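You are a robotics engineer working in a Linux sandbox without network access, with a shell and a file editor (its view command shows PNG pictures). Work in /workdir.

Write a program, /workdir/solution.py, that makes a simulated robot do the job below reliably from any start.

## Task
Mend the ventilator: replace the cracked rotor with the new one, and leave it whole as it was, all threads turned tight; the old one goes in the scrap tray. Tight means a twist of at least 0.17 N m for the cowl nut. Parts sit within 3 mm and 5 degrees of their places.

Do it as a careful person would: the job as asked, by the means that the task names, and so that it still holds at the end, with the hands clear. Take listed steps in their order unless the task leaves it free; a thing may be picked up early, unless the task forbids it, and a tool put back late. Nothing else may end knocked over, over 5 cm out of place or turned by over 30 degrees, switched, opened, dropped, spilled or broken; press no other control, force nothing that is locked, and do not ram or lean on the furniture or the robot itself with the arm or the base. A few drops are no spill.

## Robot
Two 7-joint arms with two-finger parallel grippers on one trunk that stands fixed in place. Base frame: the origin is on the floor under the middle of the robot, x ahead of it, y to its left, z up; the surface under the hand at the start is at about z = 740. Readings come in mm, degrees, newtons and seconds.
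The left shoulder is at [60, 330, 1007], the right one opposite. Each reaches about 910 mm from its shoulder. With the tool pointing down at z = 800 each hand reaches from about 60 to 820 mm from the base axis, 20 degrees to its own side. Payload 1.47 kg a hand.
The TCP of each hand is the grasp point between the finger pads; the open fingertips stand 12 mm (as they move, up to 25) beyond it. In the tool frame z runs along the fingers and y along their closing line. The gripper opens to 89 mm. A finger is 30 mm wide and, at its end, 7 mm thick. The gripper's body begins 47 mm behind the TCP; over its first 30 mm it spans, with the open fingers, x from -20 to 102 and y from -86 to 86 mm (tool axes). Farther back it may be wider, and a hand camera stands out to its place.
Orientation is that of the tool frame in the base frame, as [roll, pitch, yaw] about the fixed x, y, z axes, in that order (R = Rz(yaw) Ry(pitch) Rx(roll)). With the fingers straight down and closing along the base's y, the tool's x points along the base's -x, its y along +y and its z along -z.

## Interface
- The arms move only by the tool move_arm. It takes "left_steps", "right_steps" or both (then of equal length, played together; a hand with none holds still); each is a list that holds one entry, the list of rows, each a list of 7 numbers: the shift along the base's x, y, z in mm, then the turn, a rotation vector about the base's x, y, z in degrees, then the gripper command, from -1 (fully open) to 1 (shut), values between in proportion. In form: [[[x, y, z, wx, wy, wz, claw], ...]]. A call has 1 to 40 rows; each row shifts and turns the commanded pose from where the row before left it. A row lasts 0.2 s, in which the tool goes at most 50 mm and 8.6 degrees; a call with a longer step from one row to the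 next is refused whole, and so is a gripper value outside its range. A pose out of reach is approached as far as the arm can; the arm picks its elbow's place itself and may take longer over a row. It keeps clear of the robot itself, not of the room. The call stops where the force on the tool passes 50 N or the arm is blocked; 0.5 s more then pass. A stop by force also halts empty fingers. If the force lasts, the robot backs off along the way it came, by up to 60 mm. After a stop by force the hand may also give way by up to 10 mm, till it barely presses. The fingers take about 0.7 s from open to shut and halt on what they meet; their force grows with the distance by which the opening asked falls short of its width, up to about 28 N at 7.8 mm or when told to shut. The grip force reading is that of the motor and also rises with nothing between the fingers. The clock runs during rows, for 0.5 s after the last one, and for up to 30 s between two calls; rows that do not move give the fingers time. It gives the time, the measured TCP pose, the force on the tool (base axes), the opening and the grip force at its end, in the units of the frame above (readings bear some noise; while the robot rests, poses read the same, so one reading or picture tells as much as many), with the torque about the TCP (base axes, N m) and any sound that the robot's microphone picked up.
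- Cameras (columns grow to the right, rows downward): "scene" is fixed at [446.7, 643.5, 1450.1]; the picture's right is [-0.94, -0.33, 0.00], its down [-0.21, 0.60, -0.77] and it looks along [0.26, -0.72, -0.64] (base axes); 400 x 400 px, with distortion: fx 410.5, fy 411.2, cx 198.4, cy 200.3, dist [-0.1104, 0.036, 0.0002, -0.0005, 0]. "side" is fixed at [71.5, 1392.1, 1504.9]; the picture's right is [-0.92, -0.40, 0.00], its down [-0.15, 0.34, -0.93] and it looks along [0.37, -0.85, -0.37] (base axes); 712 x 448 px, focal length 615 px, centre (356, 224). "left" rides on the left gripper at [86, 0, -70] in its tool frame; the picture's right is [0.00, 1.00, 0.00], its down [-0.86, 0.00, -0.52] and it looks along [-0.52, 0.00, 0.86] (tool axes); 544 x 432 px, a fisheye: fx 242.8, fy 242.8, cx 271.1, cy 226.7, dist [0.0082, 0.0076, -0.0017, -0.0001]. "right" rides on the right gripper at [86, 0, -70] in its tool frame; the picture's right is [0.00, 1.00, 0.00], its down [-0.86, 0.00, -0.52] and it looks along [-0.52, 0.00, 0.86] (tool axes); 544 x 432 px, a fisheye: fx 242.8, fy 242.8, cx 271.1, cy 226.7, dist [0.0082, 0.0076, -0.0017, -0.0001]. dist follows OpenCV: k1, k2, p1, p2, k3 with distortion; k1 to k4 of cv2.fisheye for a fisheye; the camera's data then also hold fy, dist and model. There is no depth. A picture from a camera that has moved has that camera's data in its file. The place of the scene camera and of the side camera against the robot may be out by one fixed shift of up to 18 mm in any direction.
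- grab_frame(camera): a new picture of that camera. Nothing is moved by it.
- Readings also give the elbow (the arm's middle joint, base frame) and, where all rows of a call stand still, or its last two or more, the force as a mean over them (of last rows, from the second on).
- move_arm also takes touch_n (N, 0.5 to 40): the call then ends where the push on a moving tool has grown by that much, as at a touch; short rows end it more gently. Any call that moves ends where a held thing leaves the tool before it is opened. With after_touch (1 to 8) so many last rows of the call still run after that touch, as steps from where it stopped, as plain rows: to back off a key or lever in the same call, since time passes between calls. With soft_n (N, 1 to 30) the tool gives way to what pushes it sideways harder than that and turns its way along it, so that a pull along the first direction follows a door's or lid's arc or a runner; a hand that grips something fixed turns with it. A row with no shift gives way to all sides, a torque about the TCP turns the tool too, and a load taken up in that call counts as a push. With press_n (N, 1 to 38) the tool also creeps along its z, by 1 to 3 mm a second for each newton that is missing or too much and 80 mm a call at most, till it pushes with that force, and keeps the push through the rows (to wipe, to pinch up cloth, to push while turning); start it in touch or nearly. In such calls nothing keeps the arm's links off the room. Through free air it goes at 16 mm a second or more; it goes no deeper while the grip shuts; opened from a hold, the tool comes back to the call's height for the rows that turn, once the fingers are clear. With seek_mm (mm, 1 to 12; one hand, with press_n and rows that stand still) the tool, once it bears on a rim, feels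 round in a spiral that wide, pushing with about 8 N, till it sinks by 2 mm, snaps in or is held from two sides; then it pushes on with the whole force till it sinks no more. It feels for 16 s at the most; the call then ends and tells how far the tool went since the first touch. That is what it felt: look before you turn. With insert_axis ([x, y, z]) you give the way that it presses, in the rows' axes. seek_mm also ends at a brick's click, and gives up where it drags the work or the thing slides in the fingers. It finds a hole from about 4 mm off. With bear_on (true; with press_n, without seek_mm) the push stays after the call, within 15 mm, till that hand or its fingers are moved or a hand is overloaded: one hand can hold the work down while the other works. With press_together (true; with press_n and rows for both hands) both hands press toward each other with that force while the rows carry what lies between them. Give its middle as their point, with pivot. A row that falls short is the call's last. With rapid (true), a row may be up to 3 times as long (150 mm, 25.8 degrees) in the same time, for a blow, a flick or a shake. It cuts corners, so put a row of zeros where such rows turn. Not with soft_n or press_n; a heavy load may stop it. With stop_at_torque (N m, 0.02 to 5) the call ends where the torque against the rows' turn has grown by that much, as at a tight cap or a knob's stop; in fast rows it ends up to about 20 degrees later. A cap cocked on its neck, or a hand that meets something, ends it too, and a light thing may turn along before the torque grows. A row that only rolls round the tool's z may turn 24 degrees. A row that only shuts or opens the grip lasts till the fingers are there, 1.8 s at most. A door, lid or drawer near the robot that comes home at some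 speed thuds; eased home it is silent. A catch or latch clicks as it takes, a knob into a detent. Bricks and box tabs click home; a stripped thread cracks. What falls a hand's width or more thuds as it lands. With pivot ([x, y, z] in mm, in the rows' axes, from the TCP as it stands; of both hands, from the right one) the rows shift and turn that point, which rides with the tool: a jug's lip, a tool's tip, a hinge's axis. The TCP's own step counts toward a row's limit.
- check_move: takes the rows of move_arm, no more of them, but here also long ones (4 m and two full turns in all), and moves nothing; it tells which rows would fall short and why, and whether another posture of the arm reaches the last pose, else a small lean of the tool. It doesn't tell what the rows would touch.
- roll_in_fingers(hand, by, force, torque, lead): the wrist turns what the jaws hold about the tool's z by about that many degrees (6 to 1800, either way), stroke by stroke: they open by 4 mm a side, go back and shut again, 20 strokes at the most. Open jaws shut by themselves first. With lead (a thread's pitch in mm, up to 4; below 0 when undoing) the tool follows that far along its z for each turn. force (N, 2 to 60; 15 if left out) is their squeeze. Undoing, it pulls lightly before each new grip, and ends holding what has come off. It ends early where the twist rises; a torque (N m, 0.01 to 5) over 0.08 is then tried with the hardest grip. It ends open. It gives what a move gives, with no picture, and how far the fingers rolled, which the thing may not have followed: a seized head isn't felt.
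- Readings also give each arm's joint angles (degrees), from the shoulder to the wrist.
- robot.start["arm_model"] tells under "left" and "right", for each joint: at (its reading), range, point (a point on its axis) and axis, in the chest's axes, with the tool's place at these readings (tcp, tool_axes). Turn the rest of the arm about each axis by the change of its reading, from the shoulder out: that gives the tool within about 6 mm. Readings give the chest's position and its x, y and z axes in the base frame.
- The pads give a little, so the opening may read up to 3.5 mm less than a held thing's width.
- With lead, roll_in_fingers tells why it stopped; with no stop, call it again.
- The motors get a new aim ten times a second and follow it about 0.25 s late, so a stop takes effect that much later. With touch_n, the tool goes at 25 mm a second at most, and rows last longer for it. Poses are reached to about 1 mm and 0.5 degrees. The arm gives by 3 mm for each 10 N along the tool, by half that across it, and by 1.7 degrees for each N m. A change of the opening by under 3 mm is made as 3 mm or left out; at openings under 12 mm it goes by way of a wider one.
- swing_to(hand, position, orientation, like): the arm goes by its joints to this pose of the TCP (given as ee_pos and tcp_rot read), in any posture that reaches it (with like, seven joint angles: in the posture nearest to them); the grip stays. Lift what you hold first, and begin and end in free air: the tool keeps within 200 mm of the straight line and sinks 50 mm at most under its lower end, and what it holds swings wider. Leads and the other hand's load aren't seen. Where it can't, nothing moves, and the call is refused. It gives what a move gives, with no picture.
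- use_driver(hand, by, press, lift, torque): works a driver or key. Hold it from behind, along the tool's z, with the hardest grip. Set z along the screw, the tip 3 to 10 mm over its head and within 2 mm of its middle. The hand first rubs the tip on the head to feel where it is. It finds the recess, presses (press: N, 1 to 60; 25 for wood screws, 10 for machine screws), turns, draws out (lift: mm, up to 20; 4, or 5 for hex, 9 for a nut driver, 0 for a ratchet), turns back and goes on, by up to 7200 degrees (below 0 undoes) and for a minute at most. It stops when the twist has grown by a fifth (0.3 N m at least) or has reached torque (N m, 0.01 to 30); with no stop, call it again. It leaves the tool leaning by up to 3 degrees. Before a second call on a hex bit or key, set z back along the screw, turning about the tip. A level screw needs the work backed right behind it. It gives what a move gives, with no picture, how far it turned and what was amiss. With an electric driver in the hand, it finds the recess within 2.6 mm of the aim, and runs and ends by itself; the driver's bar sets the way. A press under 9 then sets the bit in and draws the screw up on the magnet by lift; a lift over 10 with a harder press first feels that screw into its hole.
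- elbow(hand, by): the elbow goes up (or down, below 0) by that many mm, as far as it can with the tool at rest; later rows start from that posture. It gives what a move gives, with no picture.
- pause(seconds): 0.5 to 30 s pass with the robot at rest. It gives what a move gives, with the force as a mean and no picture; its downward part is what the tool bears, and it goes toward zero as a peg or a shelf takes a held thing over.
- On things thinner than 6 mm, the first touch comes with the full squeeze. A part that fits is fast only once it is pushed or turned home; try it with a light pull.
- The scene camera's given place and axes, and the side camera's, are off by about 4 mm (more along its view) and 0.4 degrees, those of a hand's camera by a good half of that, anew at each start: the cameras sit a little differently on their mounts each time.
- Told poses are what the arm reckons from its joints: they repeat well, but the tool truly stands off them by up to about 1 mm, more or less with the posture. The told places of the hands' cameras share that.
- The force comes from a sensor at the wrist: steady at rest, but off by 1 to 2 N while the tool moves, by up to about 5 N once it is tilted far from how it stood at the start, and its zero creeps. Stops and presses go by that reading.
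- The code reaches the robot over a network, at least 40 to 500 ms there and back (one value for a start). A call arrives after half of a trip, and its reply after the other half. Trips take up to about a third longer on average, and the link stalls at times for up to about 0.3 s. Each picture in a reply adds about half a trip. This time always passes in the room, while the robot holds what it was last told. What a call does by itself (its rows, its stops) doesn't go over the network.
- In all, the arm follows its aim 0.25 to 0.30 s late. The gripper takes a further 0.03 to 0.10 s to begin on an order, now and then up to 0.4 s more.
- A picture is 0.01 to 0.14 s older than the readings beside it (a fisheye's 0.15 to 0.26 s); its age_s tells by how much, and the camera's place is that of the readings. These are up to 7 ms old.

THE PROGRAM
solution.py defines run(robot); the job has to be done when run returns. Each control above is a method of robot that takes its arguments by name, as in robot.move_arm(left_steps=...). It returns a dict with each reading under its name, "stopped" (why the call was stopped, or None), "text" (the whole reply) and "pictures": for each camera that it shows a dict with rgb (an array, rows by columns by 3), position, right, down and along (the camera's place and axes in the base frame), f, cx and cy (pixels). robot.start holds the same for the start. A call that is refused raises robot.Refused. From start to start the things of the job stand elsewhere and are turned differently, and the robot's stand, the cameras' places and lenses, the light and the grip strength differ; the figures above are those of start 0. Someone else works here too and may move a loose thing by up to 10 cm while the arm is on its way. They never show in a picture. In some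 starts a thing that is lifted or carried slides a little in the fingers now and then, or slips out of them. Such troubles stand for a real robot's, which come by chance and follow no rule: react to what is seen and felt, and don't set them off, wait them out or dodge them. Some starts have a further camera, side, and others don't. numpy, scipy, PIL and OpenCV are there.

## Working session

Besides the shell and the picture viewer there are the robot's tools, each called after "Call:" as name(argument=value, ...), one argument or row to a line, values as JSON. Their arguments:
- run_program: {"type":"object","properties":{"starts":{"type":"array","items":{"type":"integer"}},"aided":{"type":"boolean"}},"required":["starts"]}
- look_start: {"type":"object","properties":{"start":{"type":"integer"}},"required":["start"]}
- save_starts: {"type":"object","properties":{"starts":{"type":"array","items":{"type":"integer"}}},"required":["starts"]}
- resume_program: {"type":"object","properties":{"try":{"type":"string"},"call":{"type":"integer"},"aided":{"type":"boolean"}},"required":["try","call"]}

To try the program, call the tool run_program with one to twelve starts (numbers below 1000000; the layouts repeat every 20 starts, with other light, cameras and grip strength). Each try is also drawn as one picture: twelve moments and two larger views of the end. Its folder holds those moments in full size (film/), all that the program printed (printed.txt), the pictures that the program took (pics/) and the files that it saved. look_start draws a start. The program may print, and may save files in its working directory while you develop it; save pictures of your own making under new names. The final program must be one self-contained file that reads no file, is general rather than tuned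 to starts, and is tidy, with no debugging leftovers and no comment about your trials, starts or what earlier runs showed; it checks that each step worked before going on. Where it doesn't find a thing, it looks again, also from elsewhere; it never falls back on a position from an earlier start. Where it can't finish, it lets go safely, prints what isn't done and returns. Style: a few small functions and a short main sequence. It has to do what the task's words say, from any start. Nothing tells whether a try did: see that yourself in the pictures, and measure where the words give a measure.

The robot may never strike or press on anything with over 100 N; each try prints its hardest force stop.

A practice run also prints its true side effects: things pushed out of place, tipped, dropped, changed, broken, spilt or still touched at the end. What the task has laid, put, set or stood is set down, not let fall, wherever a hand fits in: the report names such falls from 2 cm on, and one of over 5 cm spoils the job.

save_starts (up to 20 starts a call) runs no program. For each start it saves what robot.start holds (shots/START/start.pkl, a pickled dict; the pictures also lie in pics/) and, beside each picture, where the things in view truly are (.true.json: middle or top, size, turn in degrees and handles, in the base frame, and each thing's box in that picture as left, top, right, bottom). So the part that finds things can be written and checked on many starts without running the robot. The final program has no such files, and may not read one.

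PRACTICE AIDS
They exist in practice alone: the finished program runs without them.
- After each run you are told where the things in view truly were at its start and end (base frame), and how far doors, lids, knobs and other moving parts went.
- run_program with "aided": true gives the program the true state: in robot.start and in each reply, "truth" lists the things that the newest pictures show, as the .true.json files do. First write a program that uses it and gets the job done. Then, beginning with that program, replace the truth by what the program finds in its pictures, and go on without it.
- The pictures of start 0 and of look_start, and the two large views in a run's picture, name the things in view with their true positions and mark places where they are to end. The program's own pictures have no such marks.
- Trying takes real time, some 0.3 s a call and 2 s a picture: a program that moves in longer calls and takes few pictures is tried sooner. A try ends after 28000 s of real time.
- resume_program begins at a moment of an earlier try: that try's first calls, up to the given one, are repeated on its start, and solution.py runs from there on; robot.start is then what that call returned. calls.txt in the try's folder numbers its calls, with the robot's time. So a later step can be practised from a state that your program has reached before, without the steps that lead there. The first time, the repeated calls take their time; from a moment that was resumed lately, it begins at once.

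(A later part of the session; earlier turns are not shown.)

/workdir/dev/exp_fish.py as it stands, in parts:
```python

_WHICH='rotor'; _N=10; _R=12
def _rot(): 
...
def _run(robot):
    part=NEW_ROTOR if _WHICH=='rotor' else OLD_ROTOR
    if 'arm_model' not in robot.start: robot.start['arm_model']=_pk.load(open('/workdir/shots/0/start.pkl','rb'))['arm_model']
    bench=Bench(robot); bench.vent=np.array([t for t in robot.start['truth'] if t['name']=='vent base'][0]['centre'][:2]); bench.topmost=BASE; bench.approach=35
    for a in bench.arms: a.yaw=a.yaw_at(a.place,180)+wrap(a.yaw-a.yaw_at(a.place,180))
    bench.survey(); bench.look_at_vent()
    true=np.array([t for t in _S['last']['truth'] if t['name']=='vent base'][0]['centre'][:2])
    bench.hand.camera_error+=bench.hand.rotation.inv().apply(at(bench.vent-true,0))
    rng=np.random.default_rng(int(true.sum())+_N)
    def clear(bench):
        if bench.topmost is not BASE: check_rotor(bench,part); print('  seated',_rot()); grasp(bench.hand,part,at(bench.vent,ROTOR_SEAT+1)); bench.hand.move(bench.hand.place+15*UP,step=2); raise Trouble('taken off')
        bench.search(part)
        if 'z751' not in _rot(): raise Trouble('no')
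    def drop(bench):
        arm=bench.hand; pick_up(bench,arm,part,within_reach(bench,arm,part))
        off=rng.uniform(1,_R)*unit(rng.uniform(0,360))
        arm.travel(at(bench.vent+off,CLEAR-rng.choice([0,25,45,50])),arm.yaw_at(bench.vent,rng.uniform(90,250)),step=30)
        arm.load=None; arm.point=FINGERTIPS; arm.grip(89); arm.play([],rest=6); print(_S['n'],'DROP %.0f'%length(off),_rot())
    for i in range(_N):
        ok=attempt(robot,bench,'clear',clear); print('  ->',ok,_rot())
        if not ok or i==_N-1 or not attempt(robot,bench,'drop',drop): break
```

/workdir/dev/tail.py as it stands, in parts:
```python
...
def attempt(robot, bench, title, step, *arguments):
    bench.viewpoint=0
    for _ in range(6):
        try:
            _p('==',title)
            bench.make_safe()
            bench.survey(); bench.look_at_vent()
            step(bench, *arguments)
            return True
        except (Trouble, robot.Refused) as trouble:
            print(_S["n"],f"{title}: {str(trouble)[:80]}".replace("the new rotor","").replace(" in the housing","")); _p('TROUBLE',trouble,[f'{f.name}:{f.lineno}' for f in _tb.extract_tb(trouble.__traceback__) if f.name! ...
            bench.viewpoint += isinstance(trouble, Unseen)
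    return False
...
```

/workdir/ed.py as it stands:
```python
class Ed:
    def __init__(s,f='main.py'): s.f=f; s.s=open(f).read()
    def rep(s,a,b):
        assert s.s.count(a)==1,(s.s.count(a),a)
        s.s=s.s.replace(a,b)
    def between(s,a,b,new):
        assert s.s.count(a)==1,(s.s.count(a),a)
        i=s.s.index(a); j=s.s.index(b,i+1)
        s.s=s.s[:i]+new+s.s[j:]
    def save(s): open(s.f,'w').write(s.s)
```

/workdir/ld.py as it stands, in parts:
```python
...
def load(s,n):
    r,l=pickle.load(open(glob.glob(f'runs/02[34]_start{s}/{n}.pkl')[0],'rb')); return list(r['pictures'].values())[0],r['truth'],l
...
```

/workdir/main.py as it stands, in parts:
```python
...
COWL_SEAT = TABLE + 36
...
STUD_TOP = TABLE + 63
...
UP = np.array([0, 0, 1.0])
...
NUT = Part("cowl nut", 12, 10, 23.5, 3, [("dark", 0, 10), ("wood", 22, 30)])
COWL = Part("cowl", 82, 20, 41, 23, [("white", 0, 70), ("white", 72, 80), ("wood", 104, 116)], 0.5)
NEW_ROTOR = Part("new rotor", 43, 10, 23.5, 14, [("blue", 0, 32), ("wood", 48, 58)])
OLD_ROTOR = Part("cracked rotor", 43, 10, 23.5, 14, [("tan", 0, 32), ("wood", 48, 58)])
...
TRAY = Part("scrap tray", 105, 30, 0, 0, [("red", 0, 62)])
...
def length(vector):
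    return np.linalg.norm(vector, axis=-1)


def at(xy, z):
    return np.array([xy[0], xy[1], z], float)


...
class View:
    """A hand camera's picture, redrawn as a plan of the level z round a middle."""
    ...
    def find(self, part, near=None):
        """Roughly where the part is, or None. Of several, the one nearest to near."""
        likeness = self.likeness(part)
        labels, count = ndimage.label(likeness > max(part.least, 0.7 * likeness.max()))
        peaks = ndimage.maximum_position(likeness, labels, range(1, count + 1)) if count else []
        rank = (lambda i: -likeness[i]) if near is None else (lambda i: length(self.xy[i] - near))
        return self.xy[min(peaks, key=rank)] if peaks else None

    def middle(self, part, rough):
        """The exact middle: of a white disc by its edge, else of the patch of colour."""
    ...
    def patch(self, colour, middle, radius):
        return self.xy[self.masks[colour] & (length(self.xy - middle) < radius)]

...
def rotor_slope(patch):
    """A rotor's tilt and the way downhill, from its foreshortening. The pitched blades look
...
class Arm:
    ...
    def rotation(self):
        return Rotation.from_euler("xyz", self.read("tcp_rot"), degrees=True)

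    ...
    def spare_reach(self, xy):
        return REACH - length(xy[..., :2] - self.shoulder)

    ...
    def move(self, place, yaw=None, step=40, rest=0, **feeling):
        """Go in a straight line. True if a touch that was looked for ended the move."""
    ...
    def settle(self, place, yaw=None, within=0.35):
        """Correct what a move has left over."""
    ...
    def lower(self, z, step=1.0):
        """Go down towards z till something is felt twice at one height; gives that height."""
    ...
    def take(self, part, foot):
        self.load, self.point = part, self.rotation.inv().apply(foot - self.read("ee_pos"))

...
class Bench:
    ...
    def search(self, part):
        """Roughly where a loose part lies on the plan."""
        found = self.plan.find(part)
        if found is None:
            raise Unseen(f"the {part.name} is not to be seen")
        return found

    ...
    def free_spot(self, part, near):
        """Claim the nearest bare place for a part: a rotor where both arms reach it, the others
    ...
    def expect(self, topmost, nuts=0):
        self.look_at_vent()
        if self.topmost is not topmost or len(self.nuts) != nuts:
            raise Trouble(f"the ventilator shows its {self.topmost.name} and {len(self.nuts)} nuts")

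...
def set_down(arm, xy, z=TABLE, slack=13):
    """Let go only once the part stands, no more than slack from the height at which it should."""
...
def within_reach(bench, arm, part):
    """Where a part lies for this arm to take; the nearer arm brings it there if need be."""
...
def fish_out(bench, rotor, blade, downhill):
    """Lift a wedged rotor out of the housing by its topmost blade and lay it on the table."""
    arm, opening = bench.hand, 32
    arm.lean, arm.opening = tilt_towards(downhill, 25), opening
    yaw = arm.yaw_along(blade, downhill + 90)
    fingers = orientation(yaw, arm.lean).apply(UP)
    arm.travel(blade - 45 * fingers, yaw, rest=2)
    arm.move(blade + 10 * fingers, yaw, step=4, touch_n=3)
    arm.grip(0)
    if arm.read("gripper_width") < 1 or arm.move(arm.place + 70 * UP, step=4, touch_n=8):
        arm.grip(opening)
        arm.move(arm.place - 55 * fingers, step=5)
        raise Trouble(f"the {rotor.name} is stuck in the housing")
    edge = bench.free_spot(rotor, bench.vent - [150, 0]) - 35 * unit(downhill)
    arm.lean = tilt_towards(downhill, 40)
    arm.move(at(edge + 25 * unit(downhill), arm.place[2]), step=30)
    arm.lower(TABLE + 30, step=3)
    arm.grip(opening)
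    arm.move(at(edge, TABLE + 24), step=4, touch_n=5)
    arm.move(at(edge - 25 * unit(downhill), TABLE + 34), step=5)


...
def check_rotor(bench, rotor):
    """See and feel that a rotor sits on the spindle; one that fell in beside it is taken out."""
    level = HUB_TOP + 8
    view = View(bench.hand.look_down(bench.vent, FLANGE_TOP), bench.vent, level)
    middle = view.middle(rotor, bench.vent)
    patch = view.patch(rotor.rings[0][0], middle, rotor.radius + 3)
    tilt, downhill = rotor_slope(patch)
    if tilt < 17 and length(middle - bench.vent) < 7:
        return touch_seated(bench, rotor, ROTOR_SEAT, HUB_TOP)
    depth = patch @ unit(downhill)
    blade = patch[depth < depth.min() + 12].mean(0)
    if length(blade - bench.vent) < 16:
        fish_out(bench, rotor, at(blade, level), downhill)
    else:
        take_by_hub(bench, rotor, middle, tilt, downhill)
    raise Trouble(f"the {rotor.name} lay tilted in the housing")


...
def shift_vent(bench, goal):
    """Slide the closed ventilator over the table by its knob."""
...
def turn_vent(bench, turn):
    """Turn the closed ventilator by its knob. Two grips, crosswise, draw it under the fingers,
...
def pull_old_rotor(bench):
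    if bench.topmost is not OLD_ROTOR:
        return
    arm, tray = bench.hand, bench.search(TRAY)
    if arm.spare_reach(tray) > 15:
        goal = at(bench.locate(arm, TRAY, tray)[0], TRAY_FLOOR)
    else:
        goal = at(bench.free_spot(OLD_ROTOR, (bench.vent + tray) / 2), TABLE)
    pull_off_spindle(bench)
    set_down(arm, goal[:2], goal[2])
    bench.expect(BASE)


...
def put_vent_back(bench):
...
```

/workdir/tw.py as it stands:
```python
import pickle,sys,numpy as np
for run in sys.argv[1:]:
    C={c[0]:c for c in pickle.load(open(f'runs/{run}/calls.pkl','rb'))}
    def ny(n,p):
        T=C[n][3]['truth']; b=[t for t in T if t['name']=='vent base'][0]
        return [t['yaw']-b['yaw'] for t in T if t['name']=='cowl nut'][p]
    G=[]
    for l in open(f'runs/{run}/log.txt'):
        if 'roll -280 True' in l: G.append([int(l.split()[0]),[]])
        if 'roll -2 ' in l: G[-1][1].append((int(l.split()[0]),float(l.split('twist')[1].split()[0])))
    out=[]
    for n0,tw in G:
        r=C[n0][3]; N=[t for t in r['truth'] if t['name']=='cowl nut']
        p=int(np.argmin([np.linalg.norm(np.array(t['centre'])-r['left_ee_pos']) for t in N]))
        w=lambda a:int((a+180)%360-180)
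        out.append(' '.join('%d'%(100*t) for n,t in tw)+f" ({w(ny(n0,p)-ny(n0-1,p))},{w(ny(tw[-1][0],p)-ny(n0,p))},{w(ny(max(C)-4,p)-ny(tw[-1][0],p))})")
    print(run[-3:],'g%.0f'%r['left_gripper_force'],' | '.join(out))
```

View /workdir/dev/_v.png

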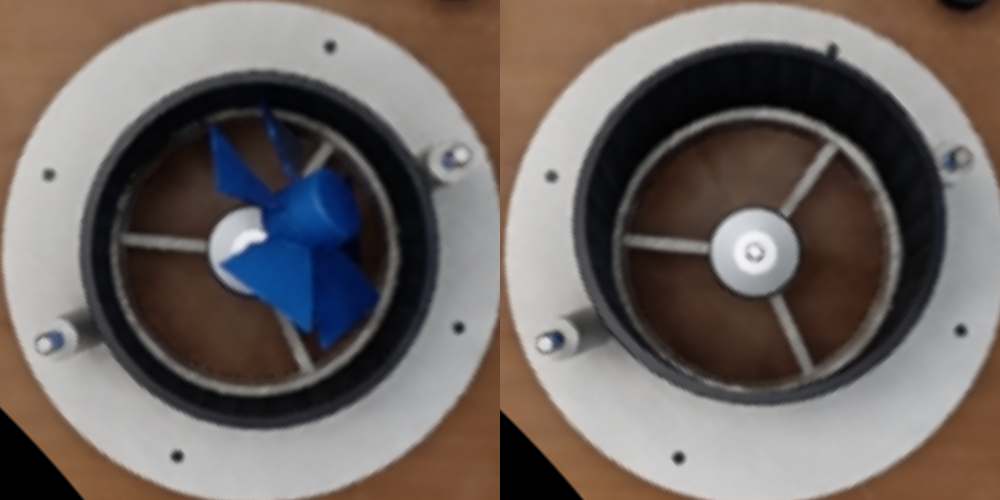

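```bash
cd /workdir && python3 - <<'EOF'
from ed import Ed
e=Ed()
e.rep("arm.move(arm.place + 70 * UP, step=4, touch_n=8)","arm.move(arm.place - 80 * fingers, step=4, touch_n=8)")
e.rep('''    arm, tray = bench.hand, bench.search(TRAY)
    if arm.spare''','''    check_rotor(bench, OLD_ROTOR)
    arm, tray = bench.hand, bench.search(TRAY)
    if arm.spare''')
e.save()
e=Ed('dev/exp_fish.py')
e.rep('_N=10; _R=12','_N=11; _R=6')
e.save()
EOF
cat main.py dev/tail.py dev/exp_fish.py > solution.py; grep -h "== press the new\|== put the cracked" runs/036_start23[2457]/log.txt runs/036_start243/log.txt; sed -n '/== press the new/,+0p' runs/036_start239/log.txt
```

```text
254 452 == put the cracked rotor in the scrap tray
283 494 == press the new rotor on
244 429 == put the cracked rotor in the scrap tray
270 466 == press the new rotor on
246 513 == put the cracked rotor in the scrap tray
274 561 == press the new rotor on
257 487 == put the cracked rotor in the scrap tray
285 530 == press the new rotor on
244 506 == put the cracked rotor in the scrap tray
256 526 == press the new rotor on
280 535 == press the new rotor on
```

```bash
cd /workdir && python3 - <<'EOF'
from ed import Ed
e=Ed('dev/exp_fish.py')
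e.rep("    part=NEW_ROTOR if","    global _WHICH,_R\n    robot.start={**robot.start,**robot.pause(seconds=0.5),'truth':robot.grab_frame(camera='scene')['truth']}\n    if [t for t in robot.start['truth'] if t['name']=='cracked rotor' and t['centre'][2]<753]: _WHICH,_R='cracked rotor',16\n    part=NEW_ROTOR if")
e.save()
EOF
sed -i 's/.replace("the new rotor","")/.replace("the new rotor","new").replace("the cracked rotor","old")/' dev/tail.py
cat main.py dev/tail.py dev/exp_fish.py > solution.py
```

```text
(no output)
```

Call:
resume_program(
  try="036_start239",
  call=280,
  aided=true,
)

```text
start 239: the program ran to its end; ended at 1303 s after 448 calls; force stops 0; side effects: none; picture: runs/046_start239/film.png
truly, at the start (base frame, mm): vent base middle [689.0, 155.0, 771.0], turned -125.0 degrees; fly screen middle [689.0, 155.0, 768.0], turned -125.0 degrees; vent cowl middle [689.0, 155.0, 795.0], turned -125.0 degrees; rotor middle [522.0, -59.0, 751.0], turned -105.0 degrees; cowl nut middle [726.0, 207.0, 803.0], turned -125.0 degrees; cowl nut middle [652.0, 103.0, 803.0], turned -125.0 degrees; scrap top [695.0, -260.0, 744.0], turned -90.0 degrees; scrap tray middle [695.0, -260.0, 757.0], turned -90.0 degrees
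truly, at the end (base frame, mm): vent base middle [557.0, 157.0, 771.0], turned -93.0 degrees; fly screen middle [558.0, 157.0, 768.0], turned -93.0 degrees; vent cowl middle [661.0, 368.0, 759.0], turned -64.0 degrees; rotor middle [461.0, 31.0, 751.0], turned -88.0 degrees; cowl nut middle [480.0, 225.0, 747.0], turned 59.0 degrees; cowl nut middle [562.0, 281.0, 747.0], turned 176.0 degrees; cracked rotor middle [698.0, -262.0, 755.0], turned -59.0 degrees; scrap top [695.0, -260.0, 744.0], turned -90.0 degrees; scrap tray middle [695.0, -260.0, 757.0], turned -90.0 degrees
  -> True r264 a-122 z751 t0 scr768
32 DROP 3 r19 a6 z776 t52 scr768
  slope 48 1 49 clear: new lay tilted
  -> True r163 a-173 z751 t0 scr768
71 DROP 2 r21 a-155 z774 t50 scr768
  slope 49 202 88 clear: new lay tilted
  slope 50 181 108 clear: new lay tilted
  -> True r172 a-126 z751 t0 scr768
132 DROP 3 r21 a55 z774 t54 scr768
  slope 49 56 149 clear: new lay tilted
  -> True r160 a-139 z751 t0 scr768
173 DROP 5 r21 a-135 z775 t55 scr768
  slope 52 217 190 clear: new lay tilted
  -> True r188 a-125 z751 t0 scr768
214 DROP 2 r21 a82 z773 t54 scr768
  slope 51 82 231 clear: new lay tilted
  -> True r175 a-141 z751 t0 scr768
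253 DROP 4 r21 a5 z774 t51 scr768
  slope 45 8 270 clear: new lay tilted
  -> True r156 a-143 z751 t0 scr768
296 DROP 5 r22 a51 z773 t50 scr768
  slope 47 56 313 clear: new lay tilted
  -> True r159 a-143 z751 t0 scr768
337 DROP 5 r16 a-68 z778 t45 scr768
  slope 46 -62 354 clear: new lay tilted
  -> True r160 a-132 z751 t0 scr768
376 DROP 6 r20 a-63 z775 t51 scr768
  slope 50 -62 393 clear: new lay tilted
  -> True r152 a-128 z751 t0 scr768
419 DROP 1 r1 a180 z778 t0 scr768
  slope 13 130   seated r1 a90 z778 t0 scr768
435 clear: taken off
  -> True r158 a-127 z751 t0 scr768
```

Call:
resume_program(
  try="036_start234",
  call=244,
  aided=true,
)

```text
start 234: the program ran to its end; ended at 499 s after 60 calls; force stops 0; side effects: none; picture: runs/047_start234/film.png
truly, at the start (base frame, mm): vent base middle [578.0, 146.0, 771.0], turned -30.0 degrees; fly screen middle [578.0, 146.0, 768.0], turned -30.0 degrees; vent cowl middle [578.0, 146.0, 795.0], turned -30.0 degrees; rotor middle [437.0, -138.0, 751.0], turned -127.0 degrees; cowl nut middle [523.0, 178.0, 803.0], turned -30.0 degrees; cowl nut middle [633.0, 113.0, 803.0], turned -30.0 degrees; scrap top [595.0, -260.0, 744.0], turned -90.0 degrees; scrap tray middle [595.0, -260.0, 757.0], turned -90.0 degrees; vent leaflet middle [854.0, 40.0, 873.0], turned -86.0 degrees
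truly, at the end (base frame, mm): vent base middle [580.0, 144.0, 771.0], turned -59.0 degrees; fly screen middle [580.0, 143.0, 768.0], turned -59.0 degrees; vent cowl middle [573.0, 350.0, 759.0], turned -59.0 degrees; rotor middle [437.0, -138.0, 751.0], turned -127.0 degrees; cowl nut middle [410.0, 185.0, 747.0], turned 180.0 degrees; cowl nut middle [469.0, 257.0, 747.0], turned 178.0 degrees; cracked rotor middle [611.0, 132.0, 776.0], turned 150.0 degrees; scrap top [595.0, -260.0, 744.0], turned -90.0 degrees; vent leaflet middle [854.0, 40.0, 873.0], turned -86.0 degrees; scrap tray middle [595.0, -260.0, 757.0], turned -90.0 degrees
  -> True r204 a-89 z751 t0 scr768
30 DROP 7 r33 a-21 z776 t106 scr768
35 clear: old is not to be seen
40 clear: old is not to be seen
45 clear: old is not to be seen
50 clear: old is not to be seen
55 clear: old is not to be seen
60 clear: old is not to be seen
  -> False r33 a-21 z776 t106 scr768
```

```bash
cd /workdir && python3 - <<'EOF'
from ed import Ed
e=Ed()
e.rep("if tilt < 17 and length(middle - bench.vent) < 7:","if tilt < 27 and length(middle - bench.vent) < 8:")
e.save()
e=Ed('dev/exp_fish.py')
e.rep('_N=11; _R=6','_N=9; _R=6')
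e.save()
EOF
cat main.py dev/tail.py dev/exp_fish.py > solution.py
cat > dev/_t.py <<'EOF'
import sys,glob,pickle,numpy as np,cv2,re
sys.path.insert(0,'.')
import main as M, visreg as V
out={}
for lg in sorted(glob.glob('runs/02[5-9]*/log.txt')+glob.glob('runs/03[1356]*/log.txt')):
    done=set()
    for l in open(lg):
        m=re.match(r'(\d+) \d+\s+vent \[.*?\] \S+ (new rotor|cracked rotor)',l)
        if not m or m[2] in done: continue
        f=lg[:-7]+'g%04d.pkl'%int(m[1]); part=M.NEW_ROTOR if m[2][0]=='n' else M.OLD_ROTOR; done.add(m[2])
        for aug in (0,1):
            try: r,p,_=V.load(f,aug)
            except FileNotFoundError: continue
            if r is None: continue
            T={t['name']:t for t in r['truth']}; t=T['rotor' if m[2][0]=='n' else m[2]]
            if t['tilt']>3: continue
            b=np.array(T['vent base']['centre'][:2]); b=M.View(p,b,746).middle(M.BASE,b); v=M.View(p,b,796.5); mid=v.middle(part,b)
            out.setdefault((m[2],aug),[]).append((M.rotor_slope(v.patch(part.rings[0][0],mid,46))[0],M.length(mid-b)))
for k,x in out.items(): print(k,len(x),np.percentile(x,[50,90,100],axis=0).T.round(1).tolist())
EOF
export OMP_NUM_THREADS=1 OPENBLAS_NUM_THREADS=1; python3 dev/_t.py
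```

```text
('cracked rotor', 0) 60 [[7.2, 9.5, 20.1], [0.6, 1.1, 3.3]]
('cracked rotor', 1) 60 [[7.5, 10.2, 17.2], [0.6, 1.0, 2.9]]
('new rotor', 0) 43 [[10.2, 11.7, 14.7], [0.3, 0.6, 0.8]]
('new rotor', 1) 43 [[10.3, 12.2, 13.7], [0.3, 0.6, 0.8]]
```

Call:
resume_program(
  try="036_start234",
  call=244,
  aided=true,
)

```text
start 234: the program ran to its end; ended at 965 s after 362 calls; force stops 0; side effects: none; picture: runs/048_start234/film.png
truly, at the start (base frame, mm): vent base middle [578.0, 146.0, 771.0], turned -30.0 degrees; fly screen middle [578.0, 146.0, 768.0], turned -30.0 degrees; vent cowl middle [578.0, 146.0, 795.0], turned -30.0 degrees; rotor middle [437.0, -138.0, 751.0], turned -127.0 degrees; cowl nut middle [523.0, 178.0, 803.0], turned -30.0 degrees; cowl nut middle [633.0, 113.0, 803.0], turned -30.0 degrees; scrap top [595.0, -260.0, 744.0], turned -90.0 degrees; scrap tray middle [595.0, -260.0, 757.0], turned -90.0 degrees; vent leaflet middle [854.0, 40.0, 873.0], turned -86.0 degrees
truly, at the end (base frame, mm): vent base middle [584.0, 140.0, 771.0], turned -62.0 degrees; fly screen middle [583.0, 139.0, 768.0], turned -62.0 degrees; vent cowl middle [573.0, 350.0, 759.0], turned -59.0 degrees; rotor middle [437.0, -138.0, 751.0], turned -127.0 degrees; cowl nut middle [410.0, 185.0, 747.0], turned 180.0 degrees; cowl nut middle [469.0, 257.0, 747.0], turned 178.0 degrees; cracked rotor middle [613.0, -21.0, 751.0], turned 145.0 degrees; scrap top [595.0, -260.0, 744.0], turned -90.0 degrees; vent leaflet middle [854.0, 40.0, 873.0], turned -86.0 degrees; scrap tray middle [595.0, -260.0, 757.0], turned -90.0 degrees
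  -> True r204 a-89 z751 t0 scr768
31 DROP 2 r1 a180 z778 t0 scr768
  slope 10 38   seated r1 a180 z778 t0 scr768
47 clear: taken off
  -> True r161 a-158 z751 t0 scr768
76 DROP 4 r20 a93 z775 t51 scr768
  slope 48 81 93 clear: old lay tilted
  -> True r164 a-166 z751 t0 scr768
118 DROP 15 r13 a-27 z783 t27 scr768
  slope 31 111 132 clear: old lay tilted
  -> True r154 a-165 z751 t0 scr768
161 DROP 12 r11 a-175 z783 t25 scr768
  slope 16 -29 174 clear: old lay tilted
  -> True r152 a-120 z751 t0 scr768
203 DROP 11 r11 a-85 z784 t25 scr768
  slope 23 71 215 clear: old lay tilted
  -> True r169 a-77 z751 t0 scr768
244 DROP 7 r21 a82 z773 t53 scr768
  slope 49 68 261 clear: old lay tilted
  -> True r163 a-166 z751 t0 scr768
284 DROP 3 r1 a-90 z778 t0 scr768
  slope 11 255   seated r1 a-90 z778 t0 scr768
305 clear: taken off
  -> True r161 a-103 z751 t0 scr768
335 DROP 15 r12 a-125 z782 t28 scr768
  slope 18 11 349 clear: old lay tilted
  -> True r164 a-80 z751 t0 scr768
```

```bash
cd /workdir && python3 - <<'EOF'
from ed import Ed
e=Ed()
e.rep('''    check_rotor(bench, OLD_ROTOR)
''','''    if bench.pulled:
        check_rotor(bench, OLD_ROTOR)
''')
e.rep('''            arm.take(OLD_ROTOR, arm.place - OLD_ROTOR.tips * UP)
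''','''            bench.pulled = True
            arm.take(OLD_ROTOR, arm.place - OLD_ROTOR.tips * UP)
''')
e.rep("        self.home = None\n","        self.home, self.pulled = None, False\n")
e.save()
EOF
python3 slides.py $(ls runs | grep "^03[16]") 2>&1 | cut -c1-260; cat slides.py | head -30; grep -B32 "does not take" runs/036_start240/log.txt | cut -c1-110
```

```text
180 364:cowl[0 1 4]y0t-1 295:rotor[0 0 4]y-3t1
181
182 286:rotor[0 0 5]y-1t1 339:cowl[0 0 6]y5t-1
183 260:rotor[0 0 4]y-1t0
184 113:nut[0 -1 -2]y0t0
185
186
187
188 344:LOST rotor at [522 246 816] 454:nut[0 0 -2]y0t0
189 237:rotor[0 0 3]y4t0 292:rotor[0 0 3]y2t0
190 190:cowl[0 0 5]y-5t0 237:rotor[-1 0 4]y2t0
191
232
233 111:nut[-1 0 -3]y2t0 113:nut[0 1 2]y0t0 355:LOST vent cowl at [546 389 879] 369:LOST vent cowl at [529 374 870]
234
235
236 277:rotor[-1 0 6]y0t1 278:LOST rotor at [534 157 866]
237
238
239 246:rotor[0 0 3]y2t0
240 455:nut[1 1 -2]y11t2 493:nut[-2 1 0]y-0t-1 536:nut[0 -1 -2]y-1t0 267:rotor[0 0 3]y3t0 268:rotor[0 0 3]y2t0
241 342:cowl[0 0 2]y2t0 359:cowl[1 0 0]y0t-5
242
243
import pickle,sys,numpy as np
from scipy.spatial.transform import Rotation as R
f=lambda v,p=0:'['+' '.join(f'{x+0:.{p}f}'.replace('-0','0') for x in v)+']'
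for run in sys.argv[1:]:
  C=pickle.load(open(f'runs/{run}/calls.pkl','rb')); out=[]
  for s in ('left','right'):
    last=None
    for n,k,kw,r in C:
        if k=='grab_frame': continue
        if s+'_steps' in kw: shut=kw[s+'_steps'][0][-1][6]>0.99
        elif kw.get('hand')!=s: continue
        p=np.array(r[s+'_ee_pos']); Q=R.from_euler('xyz',r[s+'_tcp_rot'],degrees=True)
        T=[t for t in r['truth'] if t['name'] in('rotor','cracked rotor','cowl nut','vent cowl')]
        if not T: continue
        w=r[s+'_gripper_width']
        t=min(T,key=lambda t:np.linalg.norm(np.array(t['centre'])-p-Q.apply([0,0,25]))+(50 if (t['name']=='vent cowl')!=(w>35) else 0))
        rel=Q.inv().apply(np.array(t['centre'])-p)
        if shut and w<15 and last is not None: out.append(f"{n}:LOST {last[1]} at {f(p)}")
        if not shut or w<15 or np.linalg.norm(rel)>50: last=None; continue
        cur=np.r_[rel,(t['yaw']-r[s+'_tcp_rot'][2]),t.get('tilt',0)]
        if last is not None:
            d=cur-last[0]; d[3]=(d[3]+180)%360-180
            if (abs(d[:3]).max()>1.8 or abs(d[4])>2.5 and t["name"]!="cracked rotor") and np.linalg.norm(p-last[2])>3: out.append(f"{n}:{t['name'].split()[-1]}{f(d[:3])}y{d[3]:.0f}t{d[4]:.0f}")
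        last=cur,t['name'],p
  print(run[-3:],*out)
443 737   vent [625.03  43.28] 111.0 cowl [1] base [626, 43, 771] y-69; fly screen [624, 43, 768] y-69; cowl [
443 737   search cowl nut [492.5 117.5] 0.77
445 740   locate cowl nut [492.06 117.76] 0.98
449 748   take cowl nut [492.32 117.82 740.  ] [-0.57 -0.   27.4 ]
452 753   roll 140 False yaw 239 push 0.0 twist -0.02 [647.8  -18.09 829.7 ]
456 761   lower left [648.24 -16.86 802.  ]
458 767   roll -180 False yaw 60 push -0.5 twist 0.00 [647.71 -14.96 799.8 ]
461 771   fast False -0.7 [649.43 -15.74 803.5 ]
462 773   roll 180 False yaw 240 push -0.8 twist 0.00 [648.32 -15.77 803.7 ]
469 782   lower left [649.41 -16.3  798.6 ]
471 788   roll -180 False yaw 60 push -1.0 twist -0.01 [649.84 -14.89 796.1 ]
474 792   fast False -0.9 [650.74 -15.39 799.3 ]
475 794   roll 179 False yaw 239 push -0.8 twist 0.00 [650.22 -15.94 800.  ]
479 800   lower left [646.55 -17.   794.2 ]
481 809   roll -180 False yaw 59 push 3.7 twist 0.03 [647.98 -15.27 794.3 ]
484 813   fast False -0.8 [648.63 -17.31 798.51]
485 815   roll 180 False yaw 240 push 1.3 twist 0.01 [648.07 -16.94 799.9 ]
491 824   lower left [648.92 -15.02 794.3 ]
493 832   roll -180 False yaw 59 push 4.8 twist 0.02 [647.25 -16.38 794.3 ]
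496 836   fast False -0.6 [650.5  -14.91 799.2 ]
497 838   roll 180 False yaw 239 push -0.7 twist -0.01 [649.96 -15.96 800.  ]
505 848   lower left [647.06 -18.46 794.3 ]
507 858   roll -180 False yaw 59 push 3.6 twist 0.04 [649.27 -16.28 794.2 ]
510 862   fast False -0.7 [649.11 -18.41 798.2 ]
511 864   roll 180 False yaw 239 push 0.0 twist -0.01 [648.46 -18.83 799.  ]
515 870   lower left [647.05 -15.02 794.1 ]
517 879   roll -180 False yaw 60 push 5.7 twist 0.04 [646.67 -13.94 794.5 ]
520 883   fast False -0.7 [649.98 -14.11 799.81]
521 885   roll 180 False yaw 240 push -0.8 twist 0.00 [648.5  -16.15 800.31]
526 891   lower left [648.87 -17.97 799.9 ]
528 897   roll -180 False yaw 60 push -1.0 twist -0.01 [648.87 -17.06 796.2 ]
531 901   fast False -0.7 [650.03 -17.64 800.9 ]
531 901 TROUBLE the nut does not take the thread ['attempt:1075', 'fit_nuts:978', 'start_thread:759'] base [63
```

```bash
cd /workdir && python3 - <<'EOF'
from ed import Ed
e=Ed()
e.rep("if abs(arm.lower(STUD_TOP - 12, step=0.8) - STUD_TOP) > 9:","if not -6 < arm.lower(STUD_TOP - 12, step=0.8) - STUD_TOP < 9:")
e.rep('''"""For each place, the share of the part's worst ring that has the right colour."""''','''"""For each place, how well the colours round it match the part's rings, from 0 to 1."""''')
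e.save()
EOF
awk 'length>100{print FILENAME": "FNR": "length}' main.py; python3 -m pyflakes main.py 2>&1 | head; grep -n "truth\|open(\|pickle\|print" main.py; wc -l main.py; cp main.py dev/main_v7.py; cp main.py solution.py; python3 -c "import solution"
```

```text
main.py: 541: 101
python3.13: No module named pyflakes
1096:            print(f"Trying to {title}: {trouble}")
1105:            print("Not done:", "; ".join(title for title, _ in STEPS[number:]))
1107 main.py
```

```bash
cd /workdir && python3 - <<'EOF'
from ed import Ed
e=Ed()
e.rep('''            margins += [self.hand.spare_reach(xy) - 90, (xy - self.vent) @ aside - part.radius - 100]
''','''            margins += [self.hand.spare_reach(xy) - 90,
                        (xy - self.vent) @ aside - part.radius - 100]
''')
e.save()
EOF
cp main.py dev/main_v7.py; cat main.py dev/tail.py > solution.py
```

```text
(no output)
```

Call:
run_program(
  starts=[236,244,245,246,247,248,249,250],
  aided=true,
)

```text
start 236: the program ran to its end; ended at 1060 s after 583 calls; force stops 0; side effects: none; picture: runs/049_start236/film.png
truly, at the start (base frame, mm): vent base middle [526.0, 158.0, 771.0], turned -60.0 degrees; fly screen middle [526.0, 158.0, 768.0], turned -60.0 degrees; vent cowl middle [526.0, 158.0, 795.0], turned -60.0 degrees; rotor middle [414.0, -102.0, 751.0], turned -147.0 degrees; cowl nut middle [494.0, 214.0, 803.0], turned -60.0 degrees; cowl nut middle [559.0, 103.0, 803.0], turned -60.0 degrees; scrap top [565.0, -95.0, 744.0], turned -93.0 degrees; scrap tray middle [565.0, -95.0, 757.0], turned -93.0 degrees
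truly, at the end (base frame, mm): vent base middle [526.0, 162.0, 771.0], turned -58.0 degrees; fly screen middle [526.0, 162.0, 768.0], turned -58.0 degrees; vent cowl middle [526.0, 161.0, 795.0], turned -58.0 degrees; rotor middle [526.0, 163.0, 777.0], turned -113.0 degrees; cowl nut middle [560.0, 108.0, 803.0], turned -70.0 degrees; cowl nut middle [491.0, 216.0, 803.0], turned -72.0 degrees; cracked rotor middle [565.0, -94.0, 755.0], turned -58.0 degrees; scrap top [566.0, -95.0, 744.0], turned -93.0 degrees
271 press new on: the fingers missed new

start 244: the program ran to its end; ended at 1124 s after 634 calls; force stops 0; side effects: none; picture: runs/049_start244/film.png
truly, at the start (base frame, mm): vent base middle [539.0, 174.0, 771.0], turned -115.0 degrees; fly screen middle [539.0, 174.0, 768.0], turned -115.0 degrees; vent cowl middle [539.0, 174.0, 795.0], turned -115.0 degrees; rotor middle [394.0, -21.0, 751.0], turned -78.0 degrees; cowl nut middle [565.0, 233.0, 803.0], turned -115.0 degrees; cowl nut middle [512.0, 116.0, 803.0], turned -115.0 degrees; scrap top [595.0, -160.0, 744.0], turned -90.0 degrees; scrap tray middle [595.0, -160.0, 757.0], turned -90.0 degrees; vent leaflet middle [833.0, 159.0, 873.0], turned -82.0 degrees
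truly, at the end (base frame, mm): vent base middle [539.0, 175.0, 771.0], turned -115.0 degrees; fly screen middle [539.0, 175.0, 768.0], turned -114.0 degrees; vent cowl middle [539.0, 175.0, 795.0], turned -114.0 degrees; rotor middle [540.0, 176.0, 777.0], turned -105.0 degrees; cowl nut middle [566.0, 233.0, 803.0], turned -119.0 degrees; cowl nut middle [513.0, 117.0, 803.0], turned -145.0 degrees; cracked rotor middle [597.0, -160.0, 755.0], turned -59.0 degrees; scrap top [595.0, -160.0, 744.0], turned -90.0 degrees
345 put the cowl on: the cowl slipped out of the fingers

start 245: the program ran to its end; ended at 1160 s after 610 calls; force stops 0; side effects: none; picture: runs/049_start245/film.png
truly, at the start (base frame, mm): vent base middle [622.0, 249.0, 771.0], turned -86.0 degrees; fly screen middle [622.0, 249.0, 768.0], turned -86.0 degrees; vent cowl middle [622.0, 249.0, 795.0], turned -86.0 degrees; rotor middle [402.0, 104.0, 751.0], turned 132.0 degrees; cowl nut middle [617.0, 313.0, 803.0], turned -86.0 degrees; cowl nut middle [626.0, 186.0, 803.0], turned -86.0 degrees; scrap top [595.0, -160.0, 744.0], turned -90.0 degrees; scrap tray middle [595.0, -160.0, 757.0], turned -90.0 degrees; vent leaflet middle [845.0, 254.0, 873.0], turned -94.0 degrees
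truly, at the end (base frame, mm): vent base middle [623.0, 247.0, 771.0], turned -86.0 degrees; fly screen middle [623.0, 246.0, 768.0], turned -86.0 degrees; vent cowl middle [623.0, 247.0, 795.0], turned -86.0 degrees; rotor middle [624.0, 247.0, 777.0], turned 138.0 degrees; cowl nut middle [628.0, 183.0, 803.0], turned -92.0 degrees; cowl nut middle [618.0, 311.0, 803.0], turned -135.0 degrees; cracked rotor middle [595.0, -159.0, 755.0], turned -66.0 degrees; scrap top [595.0, -160.0, 744.0], turned -90.0 degrees

start 246: the program ran to its end; ended at 1184 s after 636 calls; force stops 0; side effects: none; picture: runs/049_start246/film.png
truly, at the start (base frame, mm): vent base middle [573.0, 138.0, 771.0], turned -101.0 degrees; fly screen middle [573.0, 138.0, 768.0], turned -101.0 degrees; vent cowl middle [573.0, 138.0, 795.0], turned -101.0 degrees; rotor middle [678.0, -29.0, 751.0], turned 80.0 degrees; cowl nut middle [585.0, 200.0, 803.0], turned -101.0 degrees; cowl nut middle [561.0, 75.0, 803.0], turned -101.0 degrees; scrap top [510.0, -162.0, 744.0], turned -167.0 degrees; scrap tray middle [510.0, -162.0, 757.0], turned -167.0 degrees
truly, at the end (base frame, mm): vent base middle [575.0, 138.0, 771.0], turned -101.0 degrees; fly screen middle [575.0, 139.0, 768.0], turned -101.0 degrees; vent cowl middle [576.0, 138.0, 795.0], turned -101.0 degrees; rotor middle [575.0, 137.0, 777.0], turned 55.0 degrees; cowl nut middle [563.0, 75.0, 803.0], turned -112.0 degrees; cowl nut middle [587.0, 201.0, 803.0], turned -120.0 degrees; cracked rotor middle [510.0, -161.0, 755.0], turned -59.0 degrees; scrap top [511.0, -162.0, 744.0], turned -167.0 degrees; scrap tray middle [511.0, -162.0, 757.0], turned -167.0 degrees
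362 put the cowl on: the fingers missed the cowl

start 247: the program ran to its end; ended at 1063 s after 575 calls; force stops 0; side effects: none; picture: runs/049_start247/film.png
truly, at the start (base frame, mm): vent base middle [523.0, 172.0, 771.0], turned -89.0 degrees; fly screen middle [523.0, 172.0, 768.0], turned -89.0 degrees; vent cowl middle [523.0, 172.0, 795.0], turned -89.0 degrees; rotor middle [315.0, -182.0, 751.0], turned 148.0 degrees; cowl nut middle [522.0, 236.0, 803.0], turned -89.0 degrees; cowl nut middle [524.0, 108.0, 803.0], turned -89.0 degrees; scrap top [493.0, -87.0, 744.0], turned 118.0 degrees; scrap tray middle [493.0, -87.0, 757.0], turned 118.0 degrees
truly, at the end (base frame, mm): vent base middle [525.0, 173.0, 771.0], turned -89.0 degrees; fly screen middle [524.0, 173.0, 768.0], turned -89.0 degrees; vent cowl middle [525.0, 172.0, 795.0], turned -89.0 degrees; rotor middle [526.0, 172.0, 777.0], turned 159.0 degrees; cowl nut middle [524.0, 237.0, 803.0], turned -94.0 degrees; cowl nut middle [526.0, 109.0, 803.0], turned -117.0 degrees; cracked rotor middle [491.0, -86.0, 755.0], turned -55.0 degrees; scrap top [493.0, -87.0, 744.0], turned 118.0 degrees

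start 248: the program ran to its end; ended at 1168 s after 607 calls; force stops 0; side effects: none; picture: runs/049_start248/film.png
truly, at the start (base frame, mm): vent base middle [523.0, 249.0, 771.0], turned -136.0 degrees; fly screen middle [523.0, 249.0, 768.0], turned -136.0 degrees; vent cowl middle [523.0, 249.0, 795.0], turned -136.0 degrees; rotor middle [469.0, -9.0, 751.0], turned 15.0 degrees; cowl nut middle [569.0, 294.0, 803.0], turned -136.0 degrees; cowl nut middle [477.0, 205.0, 803.0], turned -136.0 degrees; scrap top [595.0, -160.0, 744.0], turned -90.0 degrees; scrap tray middle [595.0, -160.0, 757.0], turned -90.0 degrees; vent leaflet middle [803.0, 293.0, 873.0], turned -90.0 degrees
truly, at the end (base frame, mm): vent base middle [523.0, 251.0, 771.0], turned -137.0 degrees; fly screen middle [524.0, 251.0, 768.0], turned -139.0 degrees; vent cowl middle [523.0, 251.0, 795.0], turned -137.0 degrees; rotor middle [522.0, 252.0, 777.0], turned -39.0 degrees; cowl nut middle [569.0, 295.0, 803.0], turned 89.0 degrees; cowl nut middle [476.0, 207.0, 803.0], turned -160.0 degrees; cracked rotor middle [597.0, -160.0, 755.0], turned -53.0 degrees; scrap top [595.0, -160.0, 744.0], turned -90.0 degrees

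start 249: the program ran to its end; ended at 1244 s after 602 calls; force stops 0; side effects: none; picture: runs/049_start249/film.png
truly, at the start (base frame, mm): vent base middle [637.0, 221.0, 771.0], turned -108.0 degrees; fly screen middle [637.0, 221.0, 768.0], turned -108.0 degrees; vent cowl middle [637.0, 221.0, 795.0], turned -108.0 degrees; rotor middle [475.0, 7.0, 751.0], turned -118.0 degrees; cowl nut middle [657.0, 282.0, 803.0], turned -108.0 degrees; cowl nut middle [618.0, 160.0, 803.0], turned -108.0 degrees; scrap top [695.0, -110.0, 744.0], turned -90.0 degrees; scrap tray middle [695.0, -110.0, 757.0], turned -90.0 degrees
truly, at the end (base frame, mm): vent base middle [642.0, 224.0, 771.0], turned -108.0 degrees; fly screen middle [642.0, 225.0, 768.0], turned -111.0 degrees; vent cowl middle [642.0, 224.0, 795.0], turned -109.0 degrees; rotor middle [643.0, 224.0, 777.0], turned -139.0 degrees; cowl nut middle [622.0, 163.0, 803.0], turned -114.0 degrees; cowl nut middle [662.0, 284.0, 803.0], turned -119.0 degrees; cracked rotor middle [698.0, -109.0, 755.0], turned -58.0 degrees; scrap top [695.0, -110.0, 744.0], turned -90.0 degrees

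start 250: the program ran to its end; ended at 1121 s after 652 calls; force stops 0; side effects: none; picture: runs/049_start250/film.png
truly, at the start (base frame, mm): vent base middle [637.0, 180.0, 771.0], turned -11.0 degrees; fly screen middle [637.0, 180.0, 768.0], turned -11.0 degrees; vent cowl middle [637.0, 180.0, 795.0], turned -11.0 degrees; rotor middle [670.0, -20.0, 751.0], turned 118.0 degrees; cowl nut middle [574.0, 192.0, 803.0], turned -11.0 degrees; cowl nut middle [700.0, 168.0, 803.0], turned -11.0 degrees; scrap top [745.0, -210.0, 744.0], turned -90.0 degrees; scrap tray middle [745.0, -210.0, 757.0], turned -90.0 degrees
truly, at the end (base frame, mm): vent base middle [637.0, 186.0, 771.0], turned -11.0 degrees; fly screen middle [637.0, 187.0, 768.0], turned -10.0 degrees; vent cowl middle [638.0, 185.0, 795.0], turned -10.0 degrees; rotor middle [638.0, 185.0, 777.0], turned 131.0 degrees; cowl nut middle [700.0, 174.0, 803.0], turned -30.0 degrees; cowl nut middle [574.0, 198.0, 803.0], turned -18.0 degrees; cracked rotor middle [749.0, -212.0, 755.0], turned -59.0 degrees; scrap top [745.0, -210.0, 744.0], turned -90.0 degrees
```

```bash
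cd /workdir && python3 - <<'EOF'
from ed import Ed
e=Ed()
e.rep('''    arm.camera_error += arm.rotation.inv().apply(at(bench.vent - felt, 0))
''','''    arm.camera_error += arm.rotation.inv().apply(at(error, 0))
    bench.home = bench.home[0] - error, bench.home[1]
''')
e.rep('''    if length(bench.vent - felt) > 9 or''','''    error = bench.vent - felt
    if length(error) > 9 or''')
e.between('def put_vent_back(bench):','STEPS = [','''def put_vent_back(bench):
    place, stud_line = bench.home
    for _ in range(2):
        if abs(stud_line - bench.stud_line) > 1.5:
            turn_vent(bench, stud_line - bench.stud_line)
        if length(place - bench.vent) > 1.2:
            shift_vent(bench, place)
        bench.expect(COWL, nuts=2)


''')
e.rep('''    arm.move(at(goal, COWL_SEAT), step=8)
''','''    arm.move(at(goal, COWL_SEAT), step=8)
    arm.settle(at(goal, COWL_SEAT), within=0.6)
''')
e.rep("        self.home, self.pulled = None, False\n","        self.home, self.nut_spots, self.pulled = None, {}, False\n")
e.rep('''    def search(self, part):
        """Roughly where a loose part lies on the plan."""
        found = self.plan.find(part)''','''    def search(self, part, near=None):
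        """Roughly where a loose part lies on the plan."""
        found = self.plan.find(part, near)''')
e.rep('''def within_reach(bench, arm, part):''','''def within_reach(bench, arm, part, near=None):''')
e.rep('''    xy = bench.search(part)
''','''    xy = bench.search(part, near)
''')
e.rep('''        set_down(arm, bench.free_spot(NUT, bench.vent - [150, 0]))
''','''        bench.nut_spots[end] = bench.free_spot(NUT, bench.vent - [150, 0])
        set_down(arm, bench.nut_spots[end])
''')
e.rep('''within_reach(bench, arm, NUT))''','''within_reach(bench, arm, NUT, bench.nut_spots.get(end)))''')
e.rep('''"""Start both nuts, turn them tight, and try the first once more."""''','''"""Start each nut on its own stud, turn both tight, and try the first once more."""''')
e.save()
EOF
awk 'length>100{print FILENAME": "FNR": "length}' main.py; cp main.py dev/main_v8.py; cp main.py solution.py; python3 -c "import solution"; python3 tw.py $(ls runs | grep ^049) | cut -c1-200 | head -12
```

```text
236 g28 25 21 34 28 (-34,-7,-1) | 4 18 17 6 22 17 23 28 28 (-18,-14,0) | 36 41 (0,0,0)
244 g28 16 19 28 20 16 17 9 20 26 (-27,-7,-2) | 24 19 20 22 27 35 (-23,-14,1) | 16 9 10 16 21 22 26 31 (4,-6,0)
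245 g28 11 15 14 12 19 24 22 28 26 (-22,-14,1) | 10 3 7 14 9 23 16 32 28 (-76,-16,1) | 10 4 13 24 20 28 28 (5,-6,1)
246 g28 24 21 30 34 (-29,-8,-3) | 1 14 14 16 20 18 17 20 17 22 26 34 (-21,-16,0) | 26 28 (-2,-1,0)
247 g28 -8 12 20 23 19 21 23 26 27 (-20,-16,-2) | 9 12 19 23 28 30 (-22,-14,0) | 36 30 (0,-2,0)
248 g29 16 15 12 12 22 24 23 15 21 27 28 (-19,-17,-1) | 22 1 28 26 (-164,-9,0) | 30 30 (0,-1,0)
249 g28 14 13 22 25 25 31 31 (-24,-14,-2) | 16 21 20 22 14 20 16 12 21 23 28 28 (-21,-11,-1) | 31 38 (-2,0,0)
250 g28 14 19 21 22 15 24 26 21 18 14 20 13 16 23 23 32 (-40,-14,-1) | 3 4 4 3 5 4 4 4 6 5 5 7 6 5 6 5 (-144,-40,-169) | 11 15 18 25 15 25 32 34 (-114,-13,0) | 21 12 13 16 22 22 31 38 (1,-3,0)
```

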